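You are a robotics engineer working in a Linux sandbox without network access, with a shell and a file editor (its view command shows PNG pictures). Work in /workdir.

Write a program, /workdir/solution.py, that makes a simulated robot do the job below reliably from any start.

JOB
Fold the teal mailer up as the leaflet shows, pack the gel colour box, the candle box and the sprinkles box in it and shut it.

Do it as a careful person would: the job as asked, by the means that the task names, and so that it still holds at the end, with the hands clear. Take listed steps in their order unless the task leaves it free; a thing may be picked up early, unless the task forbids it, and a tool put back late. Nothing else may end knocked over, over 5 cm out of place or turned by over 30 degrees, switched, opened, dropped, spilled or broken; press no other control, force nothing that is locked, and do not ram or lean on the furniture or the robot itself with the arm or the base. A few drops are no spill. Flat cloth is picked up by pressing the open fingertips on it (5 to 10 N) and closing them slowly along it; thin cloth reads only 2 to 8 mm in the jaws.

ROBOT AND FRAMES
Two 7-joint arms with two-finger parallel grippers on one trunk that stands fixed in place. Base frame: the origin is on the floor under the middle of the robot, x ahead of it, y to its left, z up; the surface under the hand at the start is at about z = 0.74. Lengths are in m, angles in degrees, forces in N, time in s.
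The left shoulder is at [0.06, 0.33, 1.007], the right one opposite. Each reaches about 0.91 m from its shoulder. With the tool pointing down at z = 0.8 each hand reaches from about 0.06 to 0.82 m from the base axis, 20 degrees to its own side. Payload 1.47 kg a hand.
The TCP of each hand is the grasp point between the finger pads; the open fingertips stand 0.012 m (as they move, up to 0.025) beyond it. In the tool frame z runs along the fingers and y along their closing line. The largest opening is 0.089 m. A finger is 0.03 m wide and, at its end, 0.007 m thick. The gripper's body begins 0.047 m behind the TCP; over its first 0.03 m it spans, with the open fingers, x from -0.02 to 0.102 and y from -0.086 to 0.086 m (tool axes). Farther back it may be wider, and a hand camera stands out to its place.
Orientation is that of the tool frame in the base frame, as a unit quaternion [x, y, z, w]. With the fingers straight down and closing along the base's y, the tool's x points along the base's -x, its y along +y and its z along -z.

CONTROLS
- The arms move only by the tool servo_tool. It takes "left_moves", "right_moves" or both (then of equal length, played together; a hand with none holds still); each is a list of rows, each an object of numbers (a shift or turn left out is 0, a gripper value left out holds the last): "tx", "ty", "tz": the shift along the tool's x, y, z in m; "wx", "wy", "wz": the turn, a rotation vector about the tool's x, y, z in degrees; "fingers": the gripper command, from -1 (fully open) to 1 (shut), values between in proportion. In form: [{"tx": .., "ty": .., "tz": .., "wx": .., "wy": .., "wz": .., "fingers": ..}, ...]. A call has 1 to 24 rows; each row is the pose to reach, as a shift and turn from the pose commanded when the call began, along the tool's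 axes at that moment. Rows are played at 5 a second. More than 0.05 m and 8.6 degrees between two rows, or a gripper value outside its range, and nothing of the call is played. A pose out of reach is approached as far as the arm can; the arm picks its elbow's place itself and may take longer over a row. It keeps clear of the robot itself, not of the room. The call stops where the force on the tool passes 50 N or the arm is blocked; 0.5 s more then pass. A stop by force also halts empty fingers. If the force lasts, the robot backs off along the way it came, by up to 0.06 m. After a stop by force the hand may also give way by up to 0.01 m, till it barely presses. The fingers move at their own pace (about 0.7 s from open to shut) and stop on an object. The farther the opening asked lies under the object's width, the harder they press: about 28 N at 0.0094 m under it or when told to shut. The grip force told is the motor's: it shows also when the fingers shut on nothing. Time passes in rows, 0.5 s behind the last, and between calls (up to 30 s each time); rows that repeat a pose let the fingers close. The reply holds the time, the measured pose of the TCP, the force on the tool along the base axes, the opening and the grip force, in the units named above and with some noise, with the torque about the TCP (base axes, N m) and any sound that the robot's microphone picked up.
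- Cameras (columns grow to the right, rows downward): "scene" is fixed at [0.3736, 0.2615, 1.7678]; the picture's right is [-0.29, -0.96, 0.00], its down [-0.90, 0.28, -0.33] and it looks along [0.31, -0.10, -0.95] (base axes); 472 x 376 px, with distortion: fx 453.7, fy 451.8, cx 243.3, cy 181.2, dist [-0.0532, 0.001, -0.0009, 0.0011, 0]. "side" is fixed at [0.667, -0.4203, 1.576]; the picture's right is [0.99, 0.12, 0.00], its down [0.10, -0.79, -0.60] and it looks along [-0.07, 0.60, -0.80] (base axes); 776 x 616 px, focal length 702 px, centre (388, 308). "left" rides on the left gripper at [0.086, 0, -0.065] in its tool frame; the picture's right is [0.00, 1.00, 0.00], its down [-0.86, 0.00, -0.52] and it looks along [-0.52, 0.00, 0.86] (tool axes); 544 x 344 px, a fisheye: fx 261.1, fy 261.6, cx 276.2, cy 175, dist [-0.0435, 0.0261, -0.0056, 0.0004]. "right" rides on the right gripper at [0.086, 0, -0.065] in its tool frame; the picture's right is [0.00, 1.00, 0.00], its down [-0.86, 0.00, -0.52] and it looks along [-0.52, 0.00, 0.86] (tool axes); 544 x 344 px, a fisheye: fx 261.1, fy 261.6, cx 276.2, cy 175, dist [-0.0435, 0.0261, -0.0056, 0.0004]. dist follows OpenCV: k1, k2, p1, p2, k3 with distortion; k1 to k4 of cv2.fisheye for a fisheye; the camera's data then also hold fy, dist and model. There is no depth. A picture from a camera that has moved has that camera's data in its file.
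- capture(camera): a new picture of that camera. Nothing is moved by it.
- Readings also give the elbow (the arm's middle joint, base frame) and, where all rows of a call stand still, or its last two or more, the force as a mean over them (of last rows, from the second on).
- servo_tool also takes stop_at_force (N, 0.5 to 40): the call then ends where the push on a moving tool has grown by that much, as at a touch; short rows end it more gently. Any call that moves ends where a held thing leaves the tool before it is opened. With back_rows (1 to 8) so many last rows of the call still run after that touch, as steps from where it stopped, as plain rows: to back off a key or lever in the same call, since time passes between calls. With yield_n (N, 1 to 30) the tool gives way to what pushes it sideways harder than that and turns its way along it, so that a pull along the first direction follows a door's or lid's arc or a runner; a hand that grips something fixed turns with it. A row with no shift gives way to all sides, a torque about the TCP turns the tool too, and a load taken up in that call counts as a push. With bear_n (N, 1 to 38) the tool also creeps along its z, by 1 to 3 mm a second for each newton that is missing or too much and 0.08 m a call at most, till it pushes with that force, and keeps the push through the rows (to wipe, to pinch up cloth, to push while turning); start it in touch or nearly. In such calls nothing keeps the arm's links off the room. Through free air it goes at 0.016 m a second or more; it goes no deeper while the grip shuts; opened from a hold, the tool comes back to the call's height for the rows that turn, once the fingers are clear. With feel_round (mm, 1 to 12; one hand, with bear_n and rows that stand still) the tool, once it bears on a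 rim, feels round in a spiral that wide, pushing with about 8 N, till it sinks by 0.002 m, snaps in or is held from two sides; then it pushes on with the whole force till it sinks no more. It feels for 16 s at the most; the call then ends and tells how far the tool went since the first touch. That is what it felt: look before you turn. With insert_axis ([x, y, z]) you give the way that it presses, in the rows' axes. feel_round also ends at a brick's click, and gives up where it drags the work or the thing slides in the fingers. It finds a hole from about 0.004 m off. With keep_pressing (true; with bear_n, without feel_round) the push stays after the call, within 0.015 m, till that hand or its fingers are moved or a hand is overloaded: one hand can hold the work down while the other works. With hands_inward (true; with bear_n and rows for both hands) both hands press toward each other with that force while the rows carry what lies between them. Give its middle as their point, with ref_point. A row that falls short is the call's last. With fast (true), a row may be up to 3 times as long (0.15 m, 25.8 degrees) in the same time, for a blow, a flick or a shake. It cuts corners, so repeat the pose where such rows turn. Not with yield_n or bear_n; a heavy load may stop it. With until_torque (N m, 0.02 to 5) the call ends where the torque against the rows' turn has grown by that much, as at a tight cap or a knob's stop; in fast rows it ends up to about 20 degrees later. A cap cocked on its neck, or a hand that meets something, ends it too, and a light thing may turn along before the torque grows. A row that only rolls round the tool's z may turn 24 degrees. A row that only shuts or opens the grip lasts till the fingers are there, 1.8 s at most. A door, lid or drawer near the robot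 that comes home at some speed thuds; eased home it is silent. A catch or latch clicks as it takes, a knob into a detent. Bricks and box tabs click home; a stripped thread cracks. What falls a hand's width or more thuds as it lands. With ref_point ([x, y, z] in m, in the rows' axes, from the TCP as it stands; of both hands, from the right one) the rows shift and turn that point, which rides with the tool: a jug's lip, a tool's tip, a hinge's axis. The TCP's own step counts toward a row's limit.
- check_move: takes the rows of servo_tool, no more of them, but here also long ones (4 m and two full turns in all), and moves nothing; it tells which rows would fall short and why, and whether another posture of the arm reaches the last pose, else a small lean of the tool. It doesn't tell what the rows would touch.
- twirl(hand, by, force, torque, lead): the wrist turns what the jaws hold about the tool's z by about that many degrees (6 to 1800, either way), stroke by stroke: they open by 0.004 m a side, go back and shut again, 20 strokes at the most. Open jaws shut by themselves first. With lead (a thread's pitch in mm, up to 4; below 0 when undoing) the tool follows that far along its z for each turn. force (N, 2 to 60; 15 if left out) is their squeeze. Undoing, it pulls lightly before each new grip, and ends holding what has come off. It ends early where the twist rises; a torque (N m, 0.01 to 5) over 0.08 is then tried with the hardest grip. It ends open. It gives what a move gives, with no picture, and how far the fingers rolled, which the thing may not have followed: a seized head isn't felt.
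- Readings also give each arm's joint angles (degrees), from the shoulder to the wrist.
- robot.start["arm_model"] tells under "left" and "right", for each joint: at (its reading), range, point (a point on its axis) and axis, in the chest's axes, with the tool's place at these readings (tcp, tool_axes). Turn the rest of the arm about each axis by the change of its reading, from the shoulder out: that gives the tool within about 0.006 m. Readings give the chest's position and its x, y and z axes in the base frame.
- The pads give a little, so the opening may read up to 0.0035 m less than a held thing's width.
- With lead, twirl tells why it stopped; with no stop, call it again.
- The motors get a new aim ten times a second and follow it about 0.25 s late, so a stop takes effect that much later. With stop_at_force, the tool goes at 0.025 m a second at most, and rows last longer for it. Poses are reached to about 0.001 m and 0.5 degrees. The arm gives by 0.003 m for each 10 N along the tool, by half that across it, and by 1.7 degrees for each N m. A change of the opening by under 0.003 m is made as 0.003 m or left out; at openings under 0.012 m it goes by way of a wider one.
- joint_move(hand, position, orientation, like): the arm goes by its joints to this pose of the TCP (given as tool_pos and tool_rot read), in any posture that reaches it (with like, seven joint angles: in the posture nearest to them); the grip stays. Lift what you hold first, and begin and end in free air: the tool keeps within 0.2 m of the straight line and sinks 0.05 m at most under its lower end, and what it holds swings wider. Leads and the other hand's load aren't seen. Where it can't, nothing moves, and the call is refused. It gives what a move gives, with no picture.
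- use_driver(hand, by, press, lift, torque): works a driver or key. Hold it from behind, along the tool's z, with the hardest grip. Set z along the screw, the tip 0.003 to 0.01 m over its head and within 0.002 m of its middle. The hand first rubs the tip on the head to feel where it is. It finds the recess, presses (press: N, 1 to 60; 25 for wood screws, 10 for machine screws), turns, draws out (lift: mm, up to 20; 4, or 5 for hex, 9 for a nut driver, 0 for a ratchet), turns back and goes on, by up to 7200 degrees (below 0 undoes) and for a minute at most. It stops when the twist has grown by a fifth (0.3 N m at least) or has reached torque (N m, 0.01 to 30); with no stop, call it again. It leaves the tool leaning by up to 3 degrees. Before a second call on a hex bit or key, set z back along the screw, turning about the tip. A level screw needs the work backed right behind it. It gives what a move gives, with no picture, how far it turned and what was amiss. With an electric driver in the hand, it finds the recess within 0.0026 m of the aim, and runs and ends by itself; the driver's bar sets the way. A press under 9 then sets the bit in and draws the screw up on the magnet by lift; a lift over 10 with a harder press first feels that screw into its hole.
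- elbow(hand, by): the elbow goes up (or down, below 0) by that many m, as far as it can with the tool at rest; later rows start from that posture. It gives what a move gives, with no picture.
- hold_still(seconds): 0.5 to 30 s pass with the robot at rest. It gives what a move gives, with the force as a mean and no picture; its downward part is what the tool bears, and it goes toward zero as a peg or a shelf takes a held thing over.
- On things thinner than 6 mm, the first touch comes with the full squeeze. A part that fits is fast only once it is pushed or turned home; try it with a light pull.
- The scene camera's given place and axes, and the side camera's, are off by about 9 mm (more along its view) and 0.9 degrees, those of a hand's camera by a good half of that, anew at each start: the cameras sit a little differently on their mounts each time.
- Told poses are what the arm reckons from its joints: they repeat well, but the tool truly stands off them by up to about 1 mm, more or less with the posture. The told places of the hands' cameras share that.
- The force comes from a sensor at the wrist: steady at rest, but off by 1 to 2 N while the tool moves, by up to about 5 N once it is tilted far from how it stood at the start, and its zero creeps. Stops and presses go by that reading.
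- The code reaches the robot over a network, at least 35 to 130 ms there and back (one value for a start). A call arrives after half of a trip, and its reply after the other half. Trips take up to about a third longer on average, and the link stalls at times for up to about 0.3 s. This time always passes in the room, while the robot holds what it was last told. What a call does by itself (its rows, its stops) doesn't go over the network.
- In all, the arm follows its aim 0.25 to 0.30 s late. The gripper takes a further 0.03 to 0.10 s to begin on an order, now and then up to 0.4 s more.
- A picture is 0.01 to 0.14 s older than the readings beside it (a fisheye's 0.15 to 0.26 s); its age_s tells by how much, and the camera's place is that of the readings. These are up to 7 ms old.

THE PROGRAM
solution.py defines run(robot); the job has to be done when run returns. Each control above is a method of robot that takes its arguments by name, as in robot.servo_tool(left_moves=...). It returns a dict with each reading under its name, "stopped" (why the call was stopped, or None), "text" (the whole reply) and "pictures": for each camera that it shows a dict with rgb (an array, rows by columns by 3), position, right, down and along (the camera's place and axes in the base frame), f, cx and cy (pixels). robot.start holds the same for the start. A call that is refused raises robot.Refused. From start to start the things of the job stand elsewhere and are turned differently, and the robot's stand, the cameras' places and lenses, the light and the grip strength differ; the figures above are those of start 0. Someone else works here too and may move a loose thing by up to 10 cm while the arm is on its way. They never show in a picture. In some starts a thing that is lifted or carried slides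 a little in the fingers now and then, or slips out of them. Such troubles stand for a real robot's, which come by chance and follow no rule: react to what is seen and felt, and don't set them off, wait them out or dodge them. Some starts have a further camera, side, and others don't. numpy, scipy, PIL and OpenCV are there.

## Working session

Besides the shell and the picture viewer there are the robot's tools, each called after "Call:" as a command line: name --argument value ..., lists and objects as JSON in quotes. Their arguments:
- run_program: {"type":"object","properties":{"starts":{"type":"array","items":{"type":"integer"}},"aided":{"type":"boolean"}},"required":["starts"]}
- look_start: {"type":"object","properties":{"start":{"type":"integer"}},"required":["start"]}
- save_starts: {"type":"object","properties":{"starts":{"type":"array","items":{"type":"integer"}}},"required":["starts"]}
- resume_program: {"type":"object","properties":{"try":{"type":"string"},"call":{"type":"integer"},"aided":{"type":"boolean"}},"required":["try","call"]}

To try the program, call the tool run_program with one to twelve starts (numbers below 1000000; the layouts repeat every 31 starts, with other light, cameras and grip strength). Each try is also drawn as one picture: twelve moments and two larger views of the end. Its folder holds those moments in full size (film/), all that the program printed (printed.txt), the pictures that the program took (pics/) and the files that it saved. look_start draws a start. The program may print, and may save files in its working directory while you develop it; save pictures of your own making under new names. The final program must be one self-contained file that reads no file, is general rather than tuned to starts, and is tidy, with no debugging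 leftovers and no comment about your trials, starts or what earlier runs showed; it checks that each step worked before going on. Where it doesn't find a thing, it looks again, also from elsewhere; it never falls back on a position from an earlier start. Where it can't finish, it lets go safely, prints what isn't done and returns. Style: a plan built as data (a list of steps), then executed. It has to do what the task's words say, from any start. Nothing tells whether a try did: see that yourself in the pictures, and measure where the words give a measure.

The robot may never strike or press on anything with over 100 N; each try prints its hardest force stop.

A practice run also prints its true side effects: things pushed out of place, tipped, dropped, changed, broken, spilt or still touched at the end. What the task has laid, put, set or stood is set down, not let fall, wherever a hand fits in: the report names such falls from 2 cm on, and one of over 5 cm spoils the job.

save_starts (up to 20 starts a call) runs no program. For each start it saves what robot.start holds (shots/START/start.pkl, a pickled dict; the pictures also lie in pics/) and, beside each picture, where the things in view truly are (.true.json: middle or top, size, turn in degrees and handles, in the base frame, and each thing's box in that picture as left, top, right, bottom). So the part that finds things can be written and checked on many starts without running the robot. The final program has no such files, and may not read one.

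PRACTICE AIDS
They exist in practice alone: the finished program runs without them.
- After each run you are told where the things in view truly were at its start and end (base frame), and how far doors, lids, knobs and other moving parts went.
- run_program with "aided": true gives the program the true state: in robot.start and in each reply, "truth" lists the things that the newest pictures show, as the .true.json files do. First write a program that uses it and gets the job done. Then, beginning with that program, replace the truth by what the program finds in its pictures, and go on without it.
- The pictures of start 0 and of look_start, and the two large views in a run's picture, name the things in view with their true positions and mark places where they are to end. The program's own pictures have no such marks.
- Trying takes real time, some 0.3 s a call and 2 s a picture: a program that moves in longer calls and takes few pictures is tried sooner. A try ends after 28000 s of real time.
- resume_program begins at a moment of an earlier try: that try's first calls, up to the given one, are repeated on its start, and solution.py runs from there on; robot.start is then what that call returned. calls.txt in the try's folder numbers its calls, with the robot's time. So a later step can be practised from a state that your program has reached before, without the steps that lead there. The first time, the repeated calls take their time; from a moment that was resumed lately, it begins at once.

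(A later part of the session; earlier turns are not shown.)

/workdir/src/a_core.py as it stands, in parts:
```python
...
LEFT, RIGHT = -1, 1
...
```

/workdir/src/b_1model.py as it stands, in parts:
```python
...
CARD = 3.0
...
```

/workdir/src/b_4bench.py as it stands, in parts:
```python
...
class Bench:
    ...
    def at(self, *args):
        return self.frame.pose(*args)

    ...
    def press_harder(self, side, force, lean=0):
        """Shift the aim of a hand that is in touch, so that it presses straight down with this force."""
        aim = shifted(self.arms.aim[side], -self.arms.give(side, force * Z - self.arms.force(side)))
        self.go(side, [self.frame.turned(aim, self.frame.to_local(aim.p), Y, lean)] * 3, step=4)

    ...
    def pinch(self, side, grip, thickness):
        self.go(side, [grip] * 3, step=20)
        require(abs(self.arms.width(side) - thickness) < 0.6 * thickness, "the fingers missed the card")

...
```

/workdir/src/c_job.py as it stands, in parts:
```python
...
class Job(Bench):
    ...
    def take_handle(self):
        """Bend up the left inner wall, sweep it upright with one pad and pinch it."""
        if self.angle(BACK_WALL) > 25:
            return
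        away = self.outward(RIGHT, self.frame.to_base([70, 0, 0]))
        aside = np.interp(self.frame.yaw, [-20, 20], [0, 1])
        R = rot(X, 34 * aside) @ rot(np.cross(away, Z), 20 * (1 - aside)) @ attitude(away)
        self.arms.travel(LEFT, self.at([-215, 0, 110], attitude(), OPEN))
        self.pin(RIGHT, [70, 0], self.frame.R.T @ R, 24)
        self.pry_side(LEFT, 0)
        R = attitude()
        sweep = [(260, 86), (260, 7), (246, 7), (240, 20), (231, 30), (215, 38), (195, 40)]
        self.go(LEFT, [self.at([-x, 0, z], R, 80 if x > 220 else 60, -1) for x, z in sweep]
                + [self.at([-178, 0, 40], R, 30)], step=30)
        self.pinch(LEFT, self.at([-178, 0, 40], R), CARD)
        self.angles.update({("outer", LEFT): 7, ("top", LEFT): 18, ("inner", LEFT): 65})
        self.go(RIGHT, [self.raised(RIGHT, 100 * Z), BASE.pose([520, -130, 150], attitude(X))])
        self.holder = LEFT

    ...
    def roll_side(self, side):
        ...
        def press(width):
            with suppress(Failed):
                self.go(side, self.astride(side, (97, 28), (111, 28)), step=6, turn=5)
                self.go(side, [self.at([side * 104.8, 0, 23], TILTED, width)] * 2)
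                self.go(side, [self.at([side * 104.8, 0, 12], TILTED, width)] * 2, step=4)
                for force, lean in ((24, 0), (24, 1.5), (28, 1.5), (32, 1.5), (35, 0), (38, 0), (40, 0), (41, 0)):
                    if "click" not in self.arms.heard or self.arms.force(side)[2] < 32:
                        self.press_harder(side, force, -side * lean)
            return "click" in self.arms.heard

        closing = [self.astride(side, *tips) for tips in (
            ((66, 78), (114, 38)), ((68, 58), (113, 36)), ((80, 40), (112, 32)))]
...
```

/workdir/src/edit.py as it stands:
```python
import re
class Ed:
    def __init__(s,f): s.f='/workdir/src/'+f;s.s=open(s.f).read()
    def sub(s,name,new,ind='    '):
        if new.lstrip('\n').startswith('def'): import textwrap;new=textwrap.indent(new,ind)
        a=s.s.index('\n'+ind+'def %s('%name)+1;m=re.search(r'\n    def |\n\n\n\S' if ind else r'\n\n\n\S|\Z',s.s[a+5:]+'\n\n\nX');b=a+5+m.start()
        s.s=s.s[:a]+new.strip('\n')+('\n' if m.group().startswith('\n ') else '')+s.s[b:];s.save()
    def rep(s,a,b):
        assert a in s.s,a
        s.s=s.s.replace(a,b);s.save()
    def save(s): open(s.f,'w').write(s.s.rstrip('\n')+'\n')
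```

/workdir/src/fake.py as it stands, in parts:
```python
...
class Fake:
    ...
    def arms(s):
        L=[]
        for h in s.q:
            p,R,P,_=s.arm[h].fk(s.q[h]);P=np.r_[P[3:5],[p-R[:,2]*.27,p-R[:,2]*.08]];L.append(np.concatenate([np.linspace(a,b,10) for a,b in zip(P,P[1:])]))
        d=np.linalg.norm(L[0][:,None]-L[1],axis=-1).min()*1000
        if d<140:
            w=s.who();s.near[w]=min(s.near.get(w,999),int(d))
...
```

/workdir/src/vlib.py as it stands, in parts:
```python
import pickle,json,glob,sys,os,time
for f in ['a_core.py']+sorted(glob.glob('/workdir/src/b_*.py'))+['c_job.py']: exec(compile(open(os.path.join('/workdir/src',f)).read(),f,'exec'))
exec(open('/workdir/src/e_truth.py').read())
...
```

```bash
cd /workdir/src; grep "^== [67].0\|^== end" ../runs/064_start60/log.txt | cut -c1-200; cat > /tmp/p.py <<'E'
from edit import Ed
e=Ed('c_job.py')
e.rep('''[self.at([-178, 0, 40], R, 30)], step=30)
        self.pinch(LEFT, self.at([-178, 0, 40], R), CARD)''','''[self.at([-181.5, 0, 40], R, width) for width in (24, 12)], step=30)
        self.pinch(LEFT, self.at([-181.5, 0, 40], R), CARD)''')
e.rep('''                for force, lean in ((24, 0), (24, 1.5), (28, 1.5), (32, 1.5), (35, 0), (38, 0), (40, 0), (41, 0)):
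                    if "click" not in self.arms.heard or self.arms.force(side)[2] < 32:
                        self.press_harder(side, force, -side * lean)
''','''                for force, lean in ((24, 0), (24, 1.5), (28, 1.5), (32, 1.5), (35, 0), (38, 0), (40, 0), (41, 0)):
                    if "click" not in self.arms.heard:
                        self.press_harder(side, force, -side * lean)
                for force, lean in ((28, 1.5), (32, 1.5), (35, 0)):
                    self.press_harder(side, force, -side * lean)
''')
E
PYTHONPATH=. python3 /tmp/p.py; ./rs 064_start60 5.4 6
```

```text
== 6.0 hold_right_wall #196 t344 | bw=83 fw=84 lbe=90 lfe=90 liw=20 l=-7 rbe=90 rfe=90 riw=101 row=90 rwt=78
== 7.0 set_tray [(205, 0, 0), (205, 90, 0)] #232 t402 | bw=87 fw=88 lbe=90 lfe=90 liw=92 low=90 lwt=87 l=-7 rbe=90 rfe=90 riw=102 row=90 rwt=78
== end bw=91 fw=89 lbe=90 lfe=90 liw=93 llw=89 low=90 lwt=86 l=91 rbe=90 rfe=90 riw=104 rlw=92 row=90 rwt=75 tf=89
resume from call 185
```

Call:
resume_program --try "064_start60" --call 185 --aided true

```text
start 60: the program ran to its end; ended at 346 s after 14 calls; force stops 0; side effects: prize box is still touched; prize box left front ear is still touched; prize box left back ear is still touched; prize box left side is still touched; picture: runs/069_start60/film.png
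truly, at the start (base frame, m): teal mailer middle [0.455, 0.22, 0.741], turned -79.0 degrees; gel colour box middle [0.572, -0.22, 0.757], turned -92.0 degrees; teal mailer inside top [0.459, 0.221, 0.743], turned -79.0 degrees; candle box middle [0.388, -0.207, 0.757], turned -91.0 degrees; sprinkles box middle [0.48, -0.213, 0.758], turned -98.0 degrees; black slate board middle [0.48, -0.213, 0.744], turned -94.0 degrees; teal mailer right front ear middle [0.382, 0.069, 0.741], turned to -0.0 degrees (shut 90.0, open 0.0); teal mailer front wall middle [0.356, 0.202, 0.741], turned to 0.0 degrees (shut 90.0, open 0.0); teal mailer right outer wall middle [0.481, 0.08, 0.741], turned to 0.0 degrees (shut 90.0, open 0.0); teal mailer right wall top middle [0.488, 0.043, 0.741], turned to 0.0 degrees (shut 90.0, open 0.0); teal mailer right inner wall middle [0.494, 0.007, 0.741], turned to 0.0 degrees (shut 90.0, open 0.0); teal mailer left front ear middle [0.333, 0.335, 0.741], turned to -0.0 degrees (shut 90.0, open 0.0); teal mailer right back ear middle [0.577, 0.105, 0.741], turned to 0.0 degrees (shut 90.0, open 0.0); teal mailer back wall middle [0.554, 0.238, 0.741], turned to -0.0 degrees (shut 90.0, open 0.0); teal mailer left outer wall middle [0.429, 0.36, 0.741], turned to 0.0 degrees (shut 90.0, open 0.0); teal mailer left wall top middle [0.422, 0.397, 0.741], turned to 0.0 degrees (shut 90.0, open 0.0)
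truly, at the end (base frame, m): teal mailer middle [0.535, 0.212, 0.741], turned -103.0 degrees; gel colour box middle [0.572, -0.22, 0.757], turned -92.0 degrees; teal mailer inside top [0.539, 0.211, 0.743], turned -103.0 degrees; candle box middle [0.388, -0.207, 0.757], turned -91.0 degrees; sprinkles box middle [0.48, -0.213, 0.758], turned -98.0 degrees; teal mailer left front ear middle [0.52, 0.323, 0.777], turned to 90.3 degrees (shut 90.0, open 0.0); teal mailer left back ear middle [0.597, 0.305, 0.777], turned to 90.5 degrees (shut 90.0, open 0.0); teal mailer left outer wall middle [0.567, 0.351, 0.742], turned to 0.0 degrees (shut 90.0, open 0.0); teal mailer right wall top middle [0.512, 0.109, 0.81], turned to 82.0 degrees (shut 90.0, open 0.0); teal mailer right front ear middle [0.473, 0.118, 0.777], turned to 89.6 degrees (shut 90.0, open 0.0); teal mailer left wall top middle [0.575, 0.387, 0.742], turned to 1.3 degrees (shut 90.0, open 0.0); teal mailer right inner wall middle [0.513, 0.113, 0.777], turned to 97.4 degrees (shut 90.0, open 0.0); teal mailer right outer wall middle [0.511, 0.106, 0.776], turned to 89.9 degrees (shut 90.0, open 0.0); teal mailer right back ear middle [0.551, 0.1, 0.777], turned to 89.6 degrees (shut 90.0, open 0.0); teal mailer left inner wall middle [0.583, 0.42, 0.754], turned to 20.4 degrees (shut 90.0, open 0.0); teal mailer front wall middle [0.467, 0.227, 0.775], turned to 84.3 degrees (shut 90.0, open 0.0)
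truly, parts that move: teal mailer right front ear turns from 90 (shut) to 0 (open) degrees: -0 at the start, -1.3 to 159.5 on the way, 89.6 at the end; teal mailer front wall turns from 90 (shut) to 0 (open) degrees: 0 at the start, 0 to 134.8 on the way, 84.3 at the end; teal mailer right outer wall turns from 90 (shut) to 0 (open) degrees: 0 at the start, -0.5 to 90.4 on the way, 89.9 at the end; teal mailer right wall top turns from 90 (shut) to 0 (open) degrees: 0 at the start, 0 to 82.7 on the way, 82 at the end; teal mailer right inner wall turns from 90 (shut) to 0 (open) degrees: 0 at the start, 0 to 134 on the way, 97.4 at the end; teal mailer left front ear turns from 90 (shut) to 0 (open) degrees: -0 at the start, -1.3 to 155.5 on the way, 90.3 at the end; teal mailer right back ear turns from 90 (shut) to 0 (open) degrees: 0 at the start, 0 to 158 on the way, 89.6 at the end; teal mailer back wall turns from 90 (shut) to 0 (open) degrees: -0 at the start, -1.6 to 124.6 on the way, 83.4 at the end
```

```bash
cd /workdir/src; cp ../final_v2.py ../solution.py; ./lg 069_start60 185 385 200
```

```text
#186 t329 roll_side:19 m535,212,741/-103/0 lbe=90 lfe=90 liw=20 rbe=90 rfe=90 riw=134 row=90 rwt=12 gel=572,-220,756/-92/0 can=388,-208,756/-91/0 spr=480,-212,758/-98/0 L -1,1,17 R -2,0,1
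#187 t330 press:2 fw=84 riw=127 rwt=42 L -1,1,15 R -4,1,5
#188 t331 press:3 riw=123 rwt=55 L -1,2,15 R 2,-4,12
#189 t332 press:4 riw=120 rwt=59 L 0,0,17 R 2,-1,12
#190 t334 press_harder:3 riw=119 rwt=60 L 0,0,15 R -6,3,10
#191 t336 press_harder:3 riw=110 rwt=70 L -1,2,14 R -3,3,17
#192 t337 press_harder:3 riw=105 rwt=75 L -1,1,15 R -3,3,23
#193 t338 press_harder:3 riw=101 rwt=80 L -1,2,15 R 0,2,29 heard: click, click
#194 t340 press_harder:3 m535,211,742/-103/0 riw=100 L 1,-3,6 R -1,0,2 stopped in row 3 (right hand): the held thing left the tool; the commanded pose is now the measured one
#195 t342 press_harder:3 m535,212,741/-103/0 L -1,2,16 R 0,2,27
#196 t343 press_harder:3 riw=99 rwt=82 L -1,0,18 R -1,2,30
#197 t344 press_harder:3 riw=98 rwt=83 L -1,4,14 R 1,-1,34
== 5.5 let_go 1 #197 t344 | 
#198 t346 let_go:2 riw=97 rwt=82 L -1,0,16 R 0,0,0
PRINT The mailer is folded, packed and shut.
== end fw=84 lbe=90 lfe=90 liw=20 rbe=90 rfe=90 riw=97 row=90 rwt=82
```

```bash
cd /workdir/src; cat > /tmp/p.py <<'E'
from edit import Ed
e=Ed('c_job.py')
e.rep('''                for force, lean in ((24, 0), (24, 1.5), (28, 1.5), (32, 1.5), (35, 0), (38, 0), (40, 0), (41, 0)):
                    if "click" not in self.arms.heard:
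                        self.press_harder(side, force, -side * lean)
''','''                self.press_harder(side, 24)
                for force, lean in ((24, 1.5), (28, 1.5), (32, 1.5), (35, 0), (38, 0), (40, 0), (41, 0)):
                    self.press_harder(side, force, -side * lean)
                    if "click" in self.arms.heard:
                        break
''')
E
PYTHONPATH=. python3 /tmp/p.py; ./mk ""; python3 fake.py 0 11 | tail
```

```text
0 t 576  485,315,-97 535,310,-103 555,140,-97 450,230,-90 480,150,-90 
 call 100 pull_walls_up5 ('l', 0, [-16, 12, 12, 144, -5, 17, 176])
11 t 574  485,245,-93 535,240,-103 555,120,-97 480,180,-90 480,130,-90 
```

Call:
run_program --starts '[1016,1017,1019,1028,1029,1030,1031,1032,1033,1034,1035,1036]' --aided true

```text
start 1016: the program ran to its end; ended at 700 s after 437 calls; force stops 0; side effects: none; picture: runs/070_start1016/film.png
truly, at the start (base frame, m): teal mailer middle [0.544, 0.224, 0.741], turned -63.0 degrees; gel colour box middle [0.64, -0.171, 0.757], turned -105.0 degrees; teal mailer inside top [0.548, 0.226, 0.743], turned -63.0 degrees; candle box middle [0.464, -0.117, 0.757], turned -104.0 degrees; sprinkles box middle [0.552, -0.144, 0.758], turned -111.0 degrees; black slate board middle [0.552, -0.144, 0.744], turned -107.0 degrees; teal mailer front wall middle [0.454, 0.179, 0.741], turned to 0.0 degrees (shut 90.0, open 0.0); teal mailer left front ear middle [0.395, 0.3, 0.741], turned to -0.0 degrees (shut 90.0, open 0.0); teal mailer right front ear middle [0.516, 0.059, 0.741], turned to -0.0 degrees (shut 90.0, open 0.0); teal mailer right inner wall middle [0.641, 0.03, 0.741], turned to 0.0 degrees (shut 90.0, open 0.0); teal mailer left outer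 wall middle [0.48, 0.351, 0.741], turned to 0.0 degrees (shut 90.0, open 0.0); teal mailer right outer wall middle [0.608, 0.097, 0.741], turned to 0.0 degrees (shut 90.0, open 0.0); teal mailer right wall top middle [0.625, 0.063, 0.741], turned to 0.0 degrees (shut 90.0, open 0.0); teal mailer left wall top middle [0.463, 0.385, 0.741], turned to 0.0 degrees (shut 90.0, open 0.0); teal mailer back wall middle [0.634, 0.269, 0.741], turned to -0.0 degrees (shut 90.0, open 0.0); teal mailer left inner wall middle [0.447, 0.417, 0.741], turned to 0.0 degrees (shut 90.0, open 0.0)
truly, at the end (base frame, m): teal mailer middle [0.478, 0.131, 0.741], turned -90.0 degrees; gel colour box middle [0.477, 0.193, 0.752], turned 0.0 degrees; teal mailer inside top [0.482, 0.131, 0.743], turned -90.0 degrees; candle box middle [0.478, 0.071, 0.752], turned 0.0 degrees; sprinkles box middle [0.479, 0.132, 0.753], turned -1.0 degrees; teal mailer left wall top middle [0.478, 0.237, 0.81], turned to 87.5 degrees (shut 90.0, open 0.0); teal mailer left outer wall middle [0.478, 0.24, 0.776], turned to 89.6 degrees (shut 90.0, open 0.0); teal mailer left inner wall middle [0.478, 0.233, 0.776], turned to 91.9 degrees (shut 90.0, open 0.0); teal mailer left lid wing middle [0.478, 0.228, 0.782], turned to 90.2 degrees (shut 90.0, open 0.0); teal mailer left back ear middle [0.514, 0.236, 0.774], turned to 89.6 degrees (shut 90.0, open 0.0); teal mailer left front ear middle [0.441, 0.237, 0.775], turned to 89.6 degrees (shut 90.0, open 0.0); teal mailer lid middle [0.478, 0.131, 0.807], turned to 90.8 degrees (shut 90.0, open 0.0); teal mailer back wall middle [0.543, 0.131, 0.776], turned to 91.1 degrees (shut 90.0, open 0.0); teal mailer tuck flap middle [0.414, 0.132, 0.774],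 turned to 88.8 degrees (shut 90.0, open 0.0); teal mailer front wall middle [0.411, 0.132, 0.775], turned to 89.2 degrees (shut 90.0, open 0.0); black slate board middle [0.552, -0.144, 0.744], turned -107.0 degrees
truly, parts that move: teal mailer front wall turns from 90 (shut) to 0 (open) degrees: 0 at the start, 0 to 134.6 on the way, 89.2 at the end; teal mailer left front ear turns from 90 (shut) to 0 (open) degrees: -0 at the start, -0.8 to 156.5 on the way, 89.6 at the end; teal mailer right front ear turns from 90 (shut) to 0 (open) degrees: -0 at the start, -0.8 to 160.8 on the way, 89.6 at the end; teal mailer right inner wall turns from 90 (shut) to 0 (open) degrees: 0 at the start, 0 to 134.1 on the way, 96.2 at the end; teal mailer left outer wall turns from 90 (shut) to 0 (open) degrees: 0 at the start, 0 to 90.4 on the way, 89.6 at the end; teal mailer right outer wall turns from 90 (shut) to 0 (open) degrees: 0 at the start, -0.5 to 90.4 on the way, 89.6 at the end; teal mailer right wall top turns from 90 (shut) to 0 (open) degrees: 0 at the start, 0 to 88.2 on the way, 83.1 at the end; teal mailer left wall top turns from 90 (shut) to 0 (open) degrees: 0 at the start, -1.9 to 89 on the way, 87.5 at the end

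start 1017: the program ran to its end; ended at 664 s after 425 calls; force stops 0; side effects: none; picture: runs/070_start1017/film.png
truly, at the start (base frame, m): teal mailer middle [0.498, 0.151, 0.741], turned -57.0 degrees; gel colour box middle [0.537, -0.277, 0.757], turned -96.0 degrees; teal mailer inside top [0.501, 0.153, 0.743], turned -57.0 degrees; candle box middle [0.354, -0.251, 0.757], turned -95.0 degrees; sprinkles box middle [0.446, -0.264, 0.758], turned -102.0 degrees; teal mailer front wall middle [0.414, 0.096, 0.741], turned to 0.0 degrees (shut 90.0, open 0.0); teal mailer right front ear middle [0.489, -0.016, 0.741], turned to -0.0 degrees (shut 90.0, open 0.0); teal mailer left front ear middle [0.341, 0.209, 0.741], turned to -0.0 degrees (shut 90.0, open 0.0); teal mailer right outer wall middle [0.576, 0.032, 0.741], turned to 0.0 degrees (shut 90.0, open 0.0); teal mailer left outer wall middle [0.42, 0.27, 0.741], turned to 0.0 degrees (shut 90.0, open 0.0); teal mailer back wall middle [0.582, 0.207, 0.741], turned to -0.0 degrees (shut 90.0, open 0.0); black slate board middle [0.446, -0.264, 0.744], turned -98.0 degrees; teal mailer right wall top middle [0.597, 0.001, 0.741], turned to 0.0 degrees (shut 90.0, open 0.0); teal mailer left wall top middle [0.399, 0.301, 0.741], turned to 0.0 degrees (shut 90.0, open 0.0); teal mailer right back ear middle [0.655, 0.093, 0.741], turned to 0.0 degrees (shut 90.0, open 0.0); teal mailer left back ear middle [0.507, 0.319, 0.741], turned to 0.0 degrees (shut 90.0, open 0.0)
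truly, at the end (base frame, m): teal mailer middle [0.483, 0.13, 0.741], turned -90.0 degrees; gel colour box middle [0.48, 0.189, 0.752], turned 0.0 degrees; teal mailer inside top [0.487, 0.13, 0.743], turned -90.0 degrees; candle box middle [0.483, 0.066, 0.752], turned 0.0 degrees; sprinkles box middle [0.481, 0.127, 0.753], turned 0.0 degrees; teal mailer left wall top middle [0.484, 0.235, 0.81], turned to 87.2 degrees (shut 90.0, open 0.0); teal mailer left outer wall middle [0.484, 0.239, 0.776], turned to 89.6 degrees (shut 90.0, open 0.0); teal mailer left inner wall middle [0.484, 0.232, 0.776], turned to 92.1 degrees (shut 90.0, open 0.0); teal mailer left lid wing middle [0.484, 0.228, 0.782], turned to 89.1 degrees (shut 90.0, open 0.0); teal mailer left front ear middle [0.447, 0.236, 0.775], turned to 89.6 degrees (shut 90.0, open 0.0); teal mailer left back ear middle [0.52, 0.235, 0.774], turned to 89.6 degrees (shut 90.0, open 0.0); teal mailer lid middle [0.484, 0.13, 0.807], turned to 90.8 degrees (shut 90.0, open 0.0); teal mailer tuck flap middle [0.419, 0.131, 0.774], turned to 88.8 degrees (shut 90.0, open 0.0); teal mailer back wall middle [0.549, 0.13, 0.776], turned to 91.1 degrees (shut 90.0, open 0.0); teal mailer front wall middle [0.416, 0.131, 0.775], turned to 89.2 degrees (shut 90.0, open 0.0); teal mailer right wall top middle [0.483, 0.025, 0.81], turned to 86.0 degrees (shut 90.0, open 0.0)
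truly, parts that move: teal mailer front wall turns from 90 (shut) to 0 (open) degrees: 0 at the start, 0 to 135.1 on the way, 89.2 at the end; teal mailer right front ear turns from 90 (shut) to 0 (open) degrees: -0 at the start, -1.7 to 159.4 on the way, 89.6 at the end; teal mailer left front ear turns from 90 (shut) to 0 (open) degrees: -0 at the start, -1.7 to 156.2 on the way, 89.6 at the end; teal mailer right outer wall turns from 90 (shut) to 0 (open) degrees: 0 at the start, -0.4 to 90.4 on the way, 89.6 at the end; teal mailer left outer wall turns from 90 (shut) to 0 (open) degrees: 0 at the start, 0 to 90.4 on the way, 89.6 at the end; teal mailer back wall turns from 90 (shut) to 0 (open) degrees: -0 at the start, -1.6 to 126 on the way, 91.1 at the end; teal mailer right wall top turns from 90 (shut) to 0 (open) degrees: 0 at the start, 0 to 89.9 on the way, 86 at the end; teal mailer left wall top turns from 90 (shut) to 0 (open) degrees: 0 at the start, -2 to 88.8 on the way, 87.2 at the end

start 1019: the program ran to its end; ended at 700 s after 437 calls; force stops 0; side effects: none; picture: runs/070_start1019/film.png
truly, at the start (base frame, m): teal mailer middle [0.499, 0.152, 0.741], turned -52.0 degrees; gel colour box middle [0.563, -0.232, 0.757], turned -119.0 degrees; teal mailer inside top [0.502, 0.154, 0.743], turned -52.0 degrees; candle box middle [0.405, -0.138, 0.757], turned -118.0 degrees; sprinkles box middle [0.484, -0.185, 0.758], turned -125.0 degrees; teal mailer front wall middle [0.419, 0.091, 0.741], turned to 0.0 degrees (shut 90.0, open 0.0); black slate board middle [0.484, -0.185, 0.744], turned -121.0 degrees; teal mailer left front ear middle [0.337, 0.198, 0.741], turned to -0.0 degrees (shut 90.0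, open 0.0); teal mailer left outer wall middle [0.411, 0.265, 0.741], turned to 0.0 degrees (shut 90.0, open 0.0); teal mailer left wall top middle [0.388, 0.294, 0.741], turned to 0.0 degrees (shut 90.0, open 0.0); teal mailer back wall middle [0.578, 0.214, 0.741], turned to -0.0 degrees (shut 90.0, open 0.0); teal mailer left back ear middle [0.494, 0.32, 0.741], turned to 0.0 degrees (shut 90.0, open 0.0); teal mailer left inner wall middle [0.366, 0.323, 0.741], turned to 0.0 degrees (shut 90.0, open 0.0); teal mailer right front ear middle [0.503, -0.015, 0.741], turned to -0.0 degrees (shut 90.0, open 0.0); teal mailer right outer wall middle [0.586, 0.039, 0.741], turned to 0.0 degrees (shut 90.0, open 0.0); teal mailer right wall top middle [0.609, 0.01, 0.741], turned to 0.0 degrees (shut 90.0, open 0.0)
truly, at the end (base frame, m): teal mailer middle [0.474, 0.13, 0.741], turned -89.0 degrees; gel colour box middle [0.471, 0.185, 0.752], turned 0.0 degrees; teal mailer inside top [0.478, 0.13, 0.743], turned -89.0 degrees; candle box middle [0.476, 0.064, 0.752], turned 2.0 degrees; sprinkles box middle [0.474, 0.126, 0.753], turned 2.0 degrees; teal mailer left wall top middle [0.472, 0.235, 0.81], turned to 84.1 degrees (shut 90.0, open 0.0); teal mailer left outer wall middle [0.472, 0.239, 0.776], turned to 89.6 degrees (shut 90.0, open 0.0); teal mailer left inner wall middle [0.472, 0.232, 0.777], turned to 95.2 degrees (shut 90.0, open 0.0); teal mailer left lid wing middle [0.472, 0.226, 0.782], turned to 92.2 degrees (shut 90.0, open 0.0); teal mailer left back ear middle [0.508, 0.236, 0.774], turned to 89.6 degrees (shut 90.0, open 0.0); teal mailer left front ear middle [0.435, 0.235, 0.775], turned to 89.6 degrees (shut 90.0, open 0.0); teal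 mailer lid middle [0.474, 0.13, 0.807], turned to 90.8 degrees (shut 90.0, open 0.0); black slate board middle [0.484, -0.185, 0.744], turned -121.0 degrees; teal mailer back wall middle [0.54, 0.131, 0.776], turned to 91.1 degrees (shut 90.0, open 0.0); teal mailer tuck flap middle [0.41, 0.129, 0.775], turned to 88.9 degrees (shut 90.0, open 0.0); teal mailer front wall middle [0.407, 0.129, 0.775], turned to 89.2 degrees (shut 90.0, open 0.0)
truly, parts that move: teal mailer front wall turns from 90 (shut) to 0 (open) degrees: 0 at the start, 0 to 134.6 on the way, 89.2 at the end; teal mailer left front ear turns from 90 (shut) to 0 (open) degrees: -0 at the start, -0.8 to 156.2 on the way, 89.6 at the end; teal mailer left outer wall turns from 90 (shut) to 0 (open) degrees: 0 at the start, 0 to 90.4 on the way, 89.6 at the end; teal mailer left wall top turns from 90 (shut) to 0 (open) degrees: 0 at the start, -0.9 to 85.6 on the way, 84.1 at the end; teal mailer back wall turns from 90 (shut) to 0 (open) degrees: -0 at the start, -1.6 to 123.6 on the way, 91.1 at the end; teal mailer left back ear turns from 90 (shut) to 0 (open) degrees: 0 at the start, -1.2 to 158.2 on the way, 89.6 at the end; teal mailer left inner wall turns from 90 (shut) to 0 (open) degrees: 0 at the start, 0 to 131.4 on the way, 95.2 at the end; teal mailer right front ear turns from 90 (shut) to 0 (open) degrees: -0 at the start, -0.8 to 160.4 on the way, 89.6 at the end

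start 1028: the program ran to its end; ended at 688 s after 436 calls; force stops 0; side effects: none; picture: runs/070_start1028/film.png
truly, at the start (base frame, m): teal mailer middle [0.456, 0.206, 0.741], turned -71.0 degrees; gel colour box middle [0.369, -0.178, 0.757], turned 103.0 degrees; teal mailer inside top [0.459, 0.208, 0.743], turned -71.0 degrees; candle box middle [0.55, -0.145, 0.757], turned 104.0 degrees; sprinkles box middle [0.459, -0.162, 0.758], turned 97.0 degrees; black slate board middle [0.459, -0.162, 0.744], turned 101.0 degrees; teal mailer front wall middle [0.361, 0.173, 0.741], turned to 0.0 degrees (shut 90.0, open 0.0); teal mailer right outer wall middle [0.503, 0.072, 0.741], turned to 0.0 degrees (shut 90.0, open 0.0); teal mailer right front ear middle [0.407, 0.046, 0.741], turned to -0.0 degrees (shut 90.0, open 0.0); teal mailer back wall middle [0.55, 0.24, 0.741], turned to -0.0 degrees (shut 90.0, open 0.0); teal mailer right wall top middle [0.515, 0.037, 0.741], turned to 0.0 degrees (shut 90.0, open 0.0); teal mailer right back ear middle [0.594, 0.112, 0.741], turned to 0.0 degrees (shut 90.0, open 0.0); teal mailer right inner wall middle [0.528, 0.002, 0.741], turned to 0.0 degrees (shut 90.0, open 0.0); teal mailer left outer wall middle [0.408, 0.341, 0.741], turned to 0.0 degrees (shut 90.0, open 0.0); teal mailer left front ear middle [0.317, 0.3, 0.741], turned to -0.0 degrees (shut 90.0, open 0.0); teal mailer left back ear middle [0.504, 0.367, 0.741], turned to 0.0 degrees (shut 90.0, open 0.0)
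truly, at the end (base frame, m): teal mailer middle [0.482, 0.152, 0.741], turned -90.0 degrees; gel colour box middle [0.484, 0.21, 0.752], turned 180.0 degrees; teal mailer inside top [0.486, 0.152, 0.743], turned -90.0 degrees; candle box middle [0.481, 0.087, 0.752], turned 180.0 degrees; sprinkles box middle [0.48, 0.148, 0.753], turned 180.0 degrees; teal mailer left wall top middle [0.483, 0.257, 0.81], turned to 88.0 degrees (shut 90.0, open 0.0); teal mailer left outer wall middle [0.483, 0.261, 0.776], turned to 89.6 degrees (shut 90.0, open 0.0); teal mailer left inner wall middle [0.483, 0.253, 0.776], turned to 91.3 degrees (shut 90.0, open 0.0); teal mailer left lid wing middle [0.483, 0.249, 0.782], turned to 90.2 degrees (shut 90.0, open 0.0); teal mailer left back ear middle [0.518, 0.257, 0.774], turned to 89.6 degrees (shut 90.0, open 0.0); teal mailer left front ear middle [0.446, 0.257, 0.775], turned to 89.6 degrees (shut 90.0, open 0.0); teal mailer lid middle [0.483, 0.152, 0.807], turned to 90.8 degrees (shut 90.0, open 0.0); black slate board middle [0.46, -0.162, 0.744], turned 101.0 degrees; teal mailer back wall middle [0.548, 0.152, 0.776], turned to 91.1 degrees (shut 90.0, open 0.0); teal mailer tuck flap middle [0.418, 0.152, 0.774], turned to 88.8 degrees (shut 90.0, open 0.0); teal mailer front wall middle [0.415, 0.152, 0.775], turned to 89.2 degrees (shut 90.0, open 0.0)
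truly, parts that move: teal mailer front wall turns from 90 (shut) to 0 (open) degrees: 0 at the start, 0 to 135.4 on the way, 89.2 at the end; teal mailer right outer wall turns from 90 (shut) to 0 (open) degrees: 0 at the start, -0.3 to 90.5 on the way, 89.6 at the end; teal mailer right front ear turns from 90 (shut) to 0 (open) degrees: -0 at the start, -2.2 to 160.7 on the way, 89.6 at the end; teal mailer back wall turns from 90 (shut) to 0 (open) degrees: -0 at the start, -1.5 to 123.4 on the way, 91.1 at the end; teal mailer right wall top turns from 90 (shut) to 0 (open) degrees: 0 at the start, 0 to 93.8 on the way, 89.7 at the end; teal mailer right back ear turns from 90 (shut) to 0 (open) degrees: 0 at the start, 0 to 158.6 on the way, 89.6 at the end; teal mailer right inner wall turns from 90 (shut) to 0 (open) degrees: 0 at the start, 0 to 134.5 on the way, 89.7 at the end; teal mailer left outer wall turns from 90 (shut) to 0 (open) degrees: 0 at the start, 0 to 90.4 on the way, 89.6 at the end

start 1029: the program ran to its end; ended at 763 s after 488 calls; force stops 0; side effects: none; picture: runs/070_start1029/film.png
truly, at the start (base frame, m): teal mailer middle [0.469, 0.14, 0.741], turned -74.0 degrees; gel colour box middle [0.395, -0.226, 0.757], turned 101.0 degrees; teal mailer inside top [0.473, 0.141, 0.743], turned -74.0 degrees; candle box middle [0.577, -0.199, 0.757], turned 102.0 degrees; sprinkles box middle [0.486, -0.212, 0.758], turned 95.0 degrees; black slate board middle [0.486, -0.212, 0.744], turned 99.0 degrees; teal mailer front wall middle [0.373, 0.112, 0.741], turned to 0.0 degrees (shut 90.0, open 0.0); teal mailer left outer wall middle [0.429, 0.277, 0.741], turned to 0.0 degrees (shut 90.0, open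 0.0); teal mailer left front ear middle [0.336, 0.242, 0.741], turned to -0.0 degrees (shut 90.0, open 0.0); teal mailer back wall middle [0.566, 0.169, 0.741], turned to -0.0 degrees (shut 90.0, open 0.0); teal mailer left wall top middle [0.418, 0.313, 0.741], turned to 0.0 degrees (shut 90.0, open 0.0); teal mailer left back ear middle [0.526, 0.298, 0.741], turned to 0.0 degrees (shut 90.0, open 0.0); teal mailer left inner wall middle [0.408, 0.348, 0.741], turned to 0.0 degrees (shut 90.0, open 0.0); teal mailer right outer wall middle [0.509, 0.003, 0.741], turned to 0.0 degrees (shut 90.0, open 0.0); teal mailer right front ear middle [0.412, -0.017, 0.741], turned to -0.0 degrees (shut 90.0, open 0.0); teal mailer right inner wall middle [0.53, -0.068, 0.741], turned to 0.0 degrees (shut 90.0, open 0.0)
truly, at the end (base frame, m): teal mailer middle [0.478, 0.133, 0.741], turned -91.0 degrees; gel colour box middle [0.476, 0.192, 0.752], turned 180.0 degrees; teal mailer inside top [0.482, 0.133, 0.743], turned -91.0 degrees; candle box middle [0.476, 0.071, 0.752], turned -180.0 degrees; sprinkles box middle [0.482, 0.128, 0.753], turned 179.0 degrees; teal mailer left wall top middle [0.479, 0.238, 0.81], turned to 83.2 degrees (shut 90.0, open 0.0); teal mailer left outer wall middle [0.479, 0.241, 0.776], turned to 89.6 degrees (shut 90.0, open 0.0); teal mailer left inner wall middle [0.479, 0.234, 0.777], turned to 96.1 degrees (shut 90.0, open 0.0); teal mailer left back ear middle [0.515, 0.238, 0.774], turned to 89.6 degrees (shut 90.0, open 0.0); teal mailer left lid wing middle [0.479, 0.23, 0.782], turned to 90.6 degrees (shut 90.0, open 0.0); teal mailer left front ear middle [0.442, 0.238, 0.775], turned to 89.6 degrees (shut 90.0, open 0.0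); teal mailer lid middle [0.478, 0.133, 0.807], turned to 90.7 degrees (shut 90.0, open 0.0); black slate board middle [0.486, -0.212, 0.744], turned 99.0 degrees; teal mailer back wall middle [0.544, 0.132, 0.776], turned to 91.1 degrees (shut 90.0, open 0.0); teal mailer tuck flap middle [0.414, 0.134, 0.775], turned to 88.9 degrees (shut 90.0, open 0.0); teal mailer front wall middle [0.411, 0.134, 0.775], turned to 89.2 degrees (shut 90.0, open 0.0)
truly, parts that move: teal mailer front wall turns from 90 (shut) to 0 (open) degrees: 0 at the start, 0 to 135.4 on the way, 89.2 at the end; teal mailer left outer wall turns from 90 (shut) to 0 (open) degrees: 0 at the start, 0 to 90.4 on the way, 89.6 at the end; teal mailer left front ear turns from 90 (shut) to 0 (open) degrees: -0 at the start, -2.1 to 156.2 on the way, 89.6 at the end; teal mailer back wall turns from 90 (shut) to 0 (open) degrees: -0 at the start, -1.6 to 126.2 on the way, 91.1 at the end; teal mailer left wall top turns from 90 (shut) to 0 (open) degrees: 0 at the start, -0.8 to 85 on the way, 83.2 at the end; teal mailer left back ear turns from 90 (shut) to 0 (open) degrees: 0 at the start, 0 to 158.8 on the way, 89.6 at the end; teal mailer left inner wall turns from 90 (shut) to 0 (open) degrees: 0 at the start, 0 to 133.5 on the way, 96.1 at the end; teal mailer right outer wall turns from 90 (shut) to 0 (open) degrees: 0 at the start, -0.5 to 90.4 on the way, 89.6 at the end

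start 1030: the program ran to its end; ended at 691 s after 436 calls; force stops 0; side effects: none; picture: runs/070_start1030/film.png
truly, at the start (base frame, m): teal mailer middle [0.449, 0.255, 0.741], turned -73.0 degrees; gel colour box middle [0.557, -0.107, 0.757], turned -76.0 degrees; teal mailer inside top [0.453, 0.256, 0.743], turned -73.0 degrees; candle box middle [0.377, -0.145, 0.757], turned -75.0 degrees; sprinkles box middle [0.467, -0.126, 0.758], turned -82.0 degrees; black slate board middle [0.467, -0.126, 0.744], turned -78.0 degrees; teal mailer front wall middle [0.353, 0.225, 0.741], turned to 0.0 degrees (shut 90.0, open 0.0); teal mailer right front ear middle [0.393, 0.097, 0.741], turned to -0.0 degrees (shut 90.0, open 0.0); teal mailer right outer wall middle [0.491, 0.119, 0.741], turned to 0.0 degrees (shut 90.0, open 0.0); teal mailer back wall middle [0.545, 0.284, 0.741], turned to -0.0 degrees (shut 90.0, open 0.0); teal mailer right wall top middle [0.501, 0.083, 0.741], turned to 0.0 degrees (shut 90.0, open 0.0); teal mailer left front ear middle [0.314, 0.355, 0.741], turned to -0.0 degrees (shut 90.0, open 0.0); teal mailer left outer wall middle [0.407, 0.391, 0.741], turned to 0.0 degrees (shut 90.0, open 0.0); teal mailer right back ear middle [0.583, 0.155, 0.741], turned to 0.0 degrees (shut 90.0, open 0.0); teal mailer right inner wall middle [0.512, 0.048, 0.741], turned to 0.0 degrees (shut 90.0, open 0.0); teal mailer left wall top middle [0.396, 0.427, 0.741], turned to 0.0 degrees (shut 90.0, open 0.0)
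truly, at the end (base frame, m): teal mailer middle [0.482, 0.128, 0.741], turned -91.0 degrees; gel colour box middle [0.481, 0.187, 0.752], turned -1.0 degrees; teal mailer inside top [0.486, 0.128, 0.743], turned -91.0 degrees; candle box middle [0.481, 0.064, 0.752], turned -2.0 degrees; sprinkles box middle [0.486, 0.125, 0.753], turned -1.0 degrees; teal mailer left wall top middle [0.484, 0.234, 0.81], turned to 88.0 degrees (shut 90.0, open 0.0); teal mailer left outer wall middle [0.484, 0.237, 0.776], turned to 89.6 degrees (shut 90.0, open 0.0); teal mailer left inner wall middle [0.484, 0.23, 0.776], turned to 91.4 degrees (shut 90.0, open 0.0); teal mailer left back ear middle [0.52, 0.233, 0.774], turned to 89.6 degrees (shut 90.0, open 0.0); teal mailer left lid wing middle [0.484, 0.225, 0.782], turned to 91.8 degrees (shut 90.0, open 0.0); teal mailer left front ear middle [0.447, 0.234, 0.775], turned to 89.6 degrees (shut 90.0, open 0.0); teal mailer lid middle [0.482, 0.128, 0.807], turned to 90.8 degrees (shut 90.0, open 0.0); black slate board middle [0.467, -0.126, 0.744], turned -78.0 degrees; teal mailer back wall middle [0.548, 0.127, 0.776], turned to 91.1 degrees (shut 90.0, open 0.0); teal mailer tuck flap middle [0.418, 0.13, 0.774], turned to 88.8 degrees (shut 90.0, open 0.0); teal mailer front wall middle [0.415, 0.13, 0.775], turned to 89.2 degrees (shut 90.0, open 0.0)
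truly, parts that move: teal mailer front wall turns from 90 (shut) to 0 (open) degrees: 0 at the start, 0 to 135.3 on the way, 89.2 at the end; teal mailer right front ear turns from 90 (shut) to 0 (open) degrees: -0 at the start, -2.1 to 159 on the way, 89.6 at the end; teal mailer right outer wall turns from 90 (shut) to 0 (open) degrees: 0 at the start, -0.5 to 90.5 on the way, 89.6 at the end; teal mailer back wall turns from 90 (shut) to 0 (open) degrees: -0 at the start, -1.6 to 125.4 on the way, 91.1 at the end; teal mailer right wall top turns from 90 (shut) to 0 (open) degrees: 0 at the start, 0 to 89.5 on the way, 84.1 at the end; teal mailer left front ear turns from 90 (shut) to 0 (open) degrees: -0 at the start, -2.1 to 155.2 on the way, 89.6 at the end; teal mailer left outer wall turns from 90 (shut) to 0 (open) degrees: 0 at the start, 0 to 90.4 on the way, 89.6 at the end; teal mailer right back ear turns from 90 (shut) to 0 (open) degrees: 0 at the start, 0 to 160.4 on the way, 89.6 at the end

start 1031: the program ran to its end; ended at 649 s after 417 calls; force stops 0; side effects: none; picture: runs/070_start1031/film.png
truly, at the start (base frame, m): teal mailer middle [0.562, 0.147, 0.741], turned -19.0 degrees; gel colour box middle [0.422, -0.238, 0.757], turned 86.0 degrees; teal mailer inside top [0.564, 0.151, 0.743], turned -19.0 degrees; candle box middle [0.605, -0.258, 0.757], turned 87.0 degrees; sprinkles box middle [0.513, -0.248, 0.758], turned 80.0 degrees; teal mailer left front ear middle [0.403, 0.097, 0.741], turned to -0.0 degrees (shut 90.0, open 0.0); teal mailer left outer wall middle [0.428, 0.194, 0.741], turned to 0.0 degrees (shut 90.0, open 0.0); teal mailer left wall top middle [0.392, 0.206, 0.741], turned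 to 0.0 degrees (shut 90.0, open 0.0); teal mailer front wall middle [0.53, 0.053, 0.741], turned to 0.0 degrees (shut 90.0, open 0.0); teal mailer left inner wall middle [0.358, 0.218, 0.741], turned to 0.0 degrees (shut 90.0, open 0.0); teal mailer left back ear middle [0.467, 0.285, 0.741], turned to 0.0 degrees (shut 90.0, open 0.0); black slate board middle [0.513, -0.248, 0.744], turned 84.0 degrees; teal mailer back wall middle [0.595, 0.243, 0.741], turned to -0.0 degrees (shut 90.0, open 0.0); teal mailer right front ear middle [0.658, 0.01, 0.741], turned to -0.0 degrees (shut 90.0, open 0.0); teal mailer right outer wall middle [0.697, 0.101, 0.741], turned to 0.0 degrees (shut 90.0, open 0.0); teal mailer left lid wing middle [0.512, 0.377, 0.741], turned to 0.0 degrees (shut 90.0, open 0.0)
truly, at the end (base frame, m): teal mailer middle [0.484, 0.13, 0.741], turned -89.0 degrees; gel colour box middle [0.485, 0.189, 0.752], turned -180.0 degrees; teal mailer inside top [0.488, 0.13, 0.743], turned -89.0 degrees; sprinkles box middle [0.483, 0.127, 0.753], turned -179.0 degrees; teal mailer left wall top middle [0.482, 0.235, 0.81], turned to 87.4 degrees (shut 90.0, open 0.0); teal mailer left outer wall middle [0.482, 0.239, 0.776], turned to 89.6 degrees (shut 90.0, open 0.0); teal mailer left inner wall middle [0.482, 0.232, 0.776], turned to 92.0 degrees (shut 90.0, open 0.0); teal mailer left lid wing middle [0.482, 0.227, 0.782], turned to 90.9 degrees (shut 90.0, open 0.0); teal mailer left back ear middle [0.518, 0.236, 0.774], turned to 89.6 degrees (shut 90.0, open 0.0); teal mailer left front ear middle [0.445, 0.235, 0.775], turned to 89.6 degrees (shut 90.0, open 0.0); teal mailer lid middle [0.484, 0.13, 0.807], turned to 90.8 degrees (shut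 90.0, open 0.0); teal mailer back wall middle [0.55, 0.131, 0.776], turned to 91.1 degrees (shut 90.0, open 0.0); teal mailer tuck flap middle [0.42, 0.129, 0.774], turned to 88.8 degrees (shut 90.0, open 0.0); teal mailer front wall middle [0.417, 0.129, 0.775], turned to 89.2 degrees (shut 90.0, open 0.0); black slate board middle [0.513, -0.248, 0.744], turned 84.0 degrees; teal mailer right wall top middle [0.486, 0.025, 0.81], turned to 85.8 degrees (shut 90.0, open 0.0)
truly, parts that move: teal mailer left front ear turns from 90 (shut) to 0 (open) degrees: -0 at the start, -2.3 to 156.9 on the way, 89.6 at the end; teal mailer left outer wall turns from 90 (shut) to 0 (open) degrees: 0 at the start, 0 to 90.4 on the way, 89.6 at the end; teal mailer left wall top turns from 90 (shut) to 0 (open) degrees: 0 at the start, -3 to 89.2 on the way, 87.4 at the end; teal mailer front wall turns from 90 (shut) to 0 (open) degrees: 0 at the start, 0 to 135.4 on the way, 89.2 at the end; teal mailer left inner wall turns from 90 (shut) to 0 (open) degrees: 0 at the start, 0 to 132.9 on the way, 92 at the end; teal mailer left back ear turns from 90 (shut) to 0 (open) degrees: 0 at the start, 0 to 156.4 on the way, 89.6 at the end; teal mailer back wall turns from 90 (shut) to 0 (open) degrees: -0 at the start, -1.7 to 125.6 on the way, 91.1 at the end; teal mailer right front ear turns from 90 (shut) to 0 (open) degrees: -0 at the start, -2.3 to 160.2 on the way, 89.6 at the end

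start 1032: the program ran to its end; ended at 705 s after 436 calls; force stops 0; side effects: none; picture: runs/070_start1032/film.png
truly, at the start (base frame, m): teal mailer middle [0.578, 0.257, 0.741], turned -79.0 degrees; gel colour box middle [0.604, -0.089, 0.757], turned -87.0 degrees; teal mailer inside top [0.582, 0.258, 0.743], turned -79.0 degrees; candle box middle [0.42, -0.091, 0.757], turned -86.0 degrees; sprinkles box middle [0.512, -0.09, 0.758], turned -93.0 degrees; teal mailer front wall middle [0.479, 0.238, 0.741], turned to 0.0 degrees (shut 90.0, open 0.0); teal mailer left front ear middle [0.455, 0.371, 0.741], turned to -0.0 degrees (shut 90.0, open 0.0); black slate board middle [0.512, -0.09, 0.744], turned -89.0 degrees; teal mailer left outer wall middle [0.551, 0.397, 0.741], turned to 0.0 degrees (shut 90.0, open 0.0); teal mailer left wall top middle [0.544, 0.434, 0.741], turned to 0.0 degrees (shut 90.0, open 0.0); teal mailer right front ear middle [0.506, 0.106, 0.741], turned to -0.0 degrees (shut 90.0, open 0.0); teal mailer left inner wall middle [0.537, 0.47, 0.741], turned to 0.0 degrees (shut 90.0, open 0.0); teal mailer back wall middle [0.677, 0.276, 0.741], turned to -0.0 degrees (shut 90.0, open 0.0); teal mailer left back ear middle [0.65, 0.408, 0.741], turned to 0.0 degrees (shut 90.0, open 0.0); teal mailer right outer wall middle [0.605, 0.117, 0.741], turned to 0.0 degrees (shut 90.0, open 0.0); teal mailer right wall top middle [0.612, 0.08, 0.741], turned to 0.0 degrees (shut 90.0, open 0.0)
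truly, at the end (base frame, m): teal mailer middle [0.481, 0.132, 0.741], turned -90.0 degrees; gel colour box middle [0.48, 0.193, 0.752], turned 0.0 degrees; teal mailer inside top [0.485, 0.132, 0.743], turned -90.0 degrees; sprinkles box middle [0.479, 0.131, 0.753], turned 0.0 degrees; teal mailer left wall top middle [0.481, 0.237, 0.81], turned to 87.5 degrees (shut 90.0, open 0.0); teal mailer left outer wall middle [0.481, 0.241, 0.776], turned to 89.6 degrees (shut 90.0, open 0.0); teal mailer left inner wall middle [0.481, 0.233, 0.776], turned to 91.9 degrees (shut 90.0, open 0.0); teal mailer left lid wing middle [0.481, 0.229, 0.782], turned to 89.1 degrees (shut 90.0, open 0.0); teal mailer left back ear middle [0.516, 0.237, 0.774], turned to 89.6 degrees (shut 90.0, open 0.0); teal mailer left front ear middle [0.444, 0.237, 0.775], turned to 89.6 degrees (shut 90.0, open 0.0); teal mailer lid middle [0.481, 0.132, 0.807], turned to 90.8 degrees (shut 90.0, open 0.0); black slate board middle [0.512, -0.09, 0.744], turned -89.0 degrees; teal mailer back wall middle [0.547, 0.132, 0.776], turned to 91.1 degrees (shut 90.0, open 0.0); teal mailer tuck flap middle [0.417, 0.132, 0.774], turned to 88.8 degrees (shut 90.0, open 0.0); teal mailer front wall middle [0.414, 0.132, 0.775], turned to 89.2 degrees (shut 90.0, open 0.0); teal mailer right wall top middle [0.481, 0.027, 0.81], turned to 86.4 degrees (shut 90.0, open 0.0)
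truly, parts that move: teal mailer front wall turns from 90 (shut) to 0 (open) degrees: 0 at the start, 0 to 134.8 on the way, 89.2 at the end; teal mailer left front ear turns from 90 (shut) to 0 (open) degrees: -0 at the start, -1.1 to 155.8 on the way, 89.6 at the end; teal mailer left outer wall turns from 90 (shut) to 0 (open) degrees: 0 at the start, 0 to 90.4 on the way, 89.6 at the end; teal mailer left wall top turns from 90 (shut) to 0 (open) degrees: 0 at the start, -0.5 to 89.1 on the way, 87.5 at the end; teal mailer right front ear turns from 90 (shut) to 0 (open) degrees: -0 at the start, -1.1 to 158.1 on the way, 89.6 at the end; teal mailer left inner wall turns from 90 (shut) to 0 (open) degrees: 0 at the start, 0 to 130.7 on the way, 91.9 at the end; teal mailer back wall turns from 90 (shut) to 0 (open) degrees: -0 at the start, -1.6 to 126.5 on the way, 91.1 at the end; teal mailer left back ear turns from 90 (shut) to 0 (open) degrees: 0 at the start, -1.5 to 160.1 on the way, 89.6 at the end

start 1033: the program ran to its end; ended at 680 s after 436 calls; force stops 0; side effects: none; picture: runs/070_start1033/film.png
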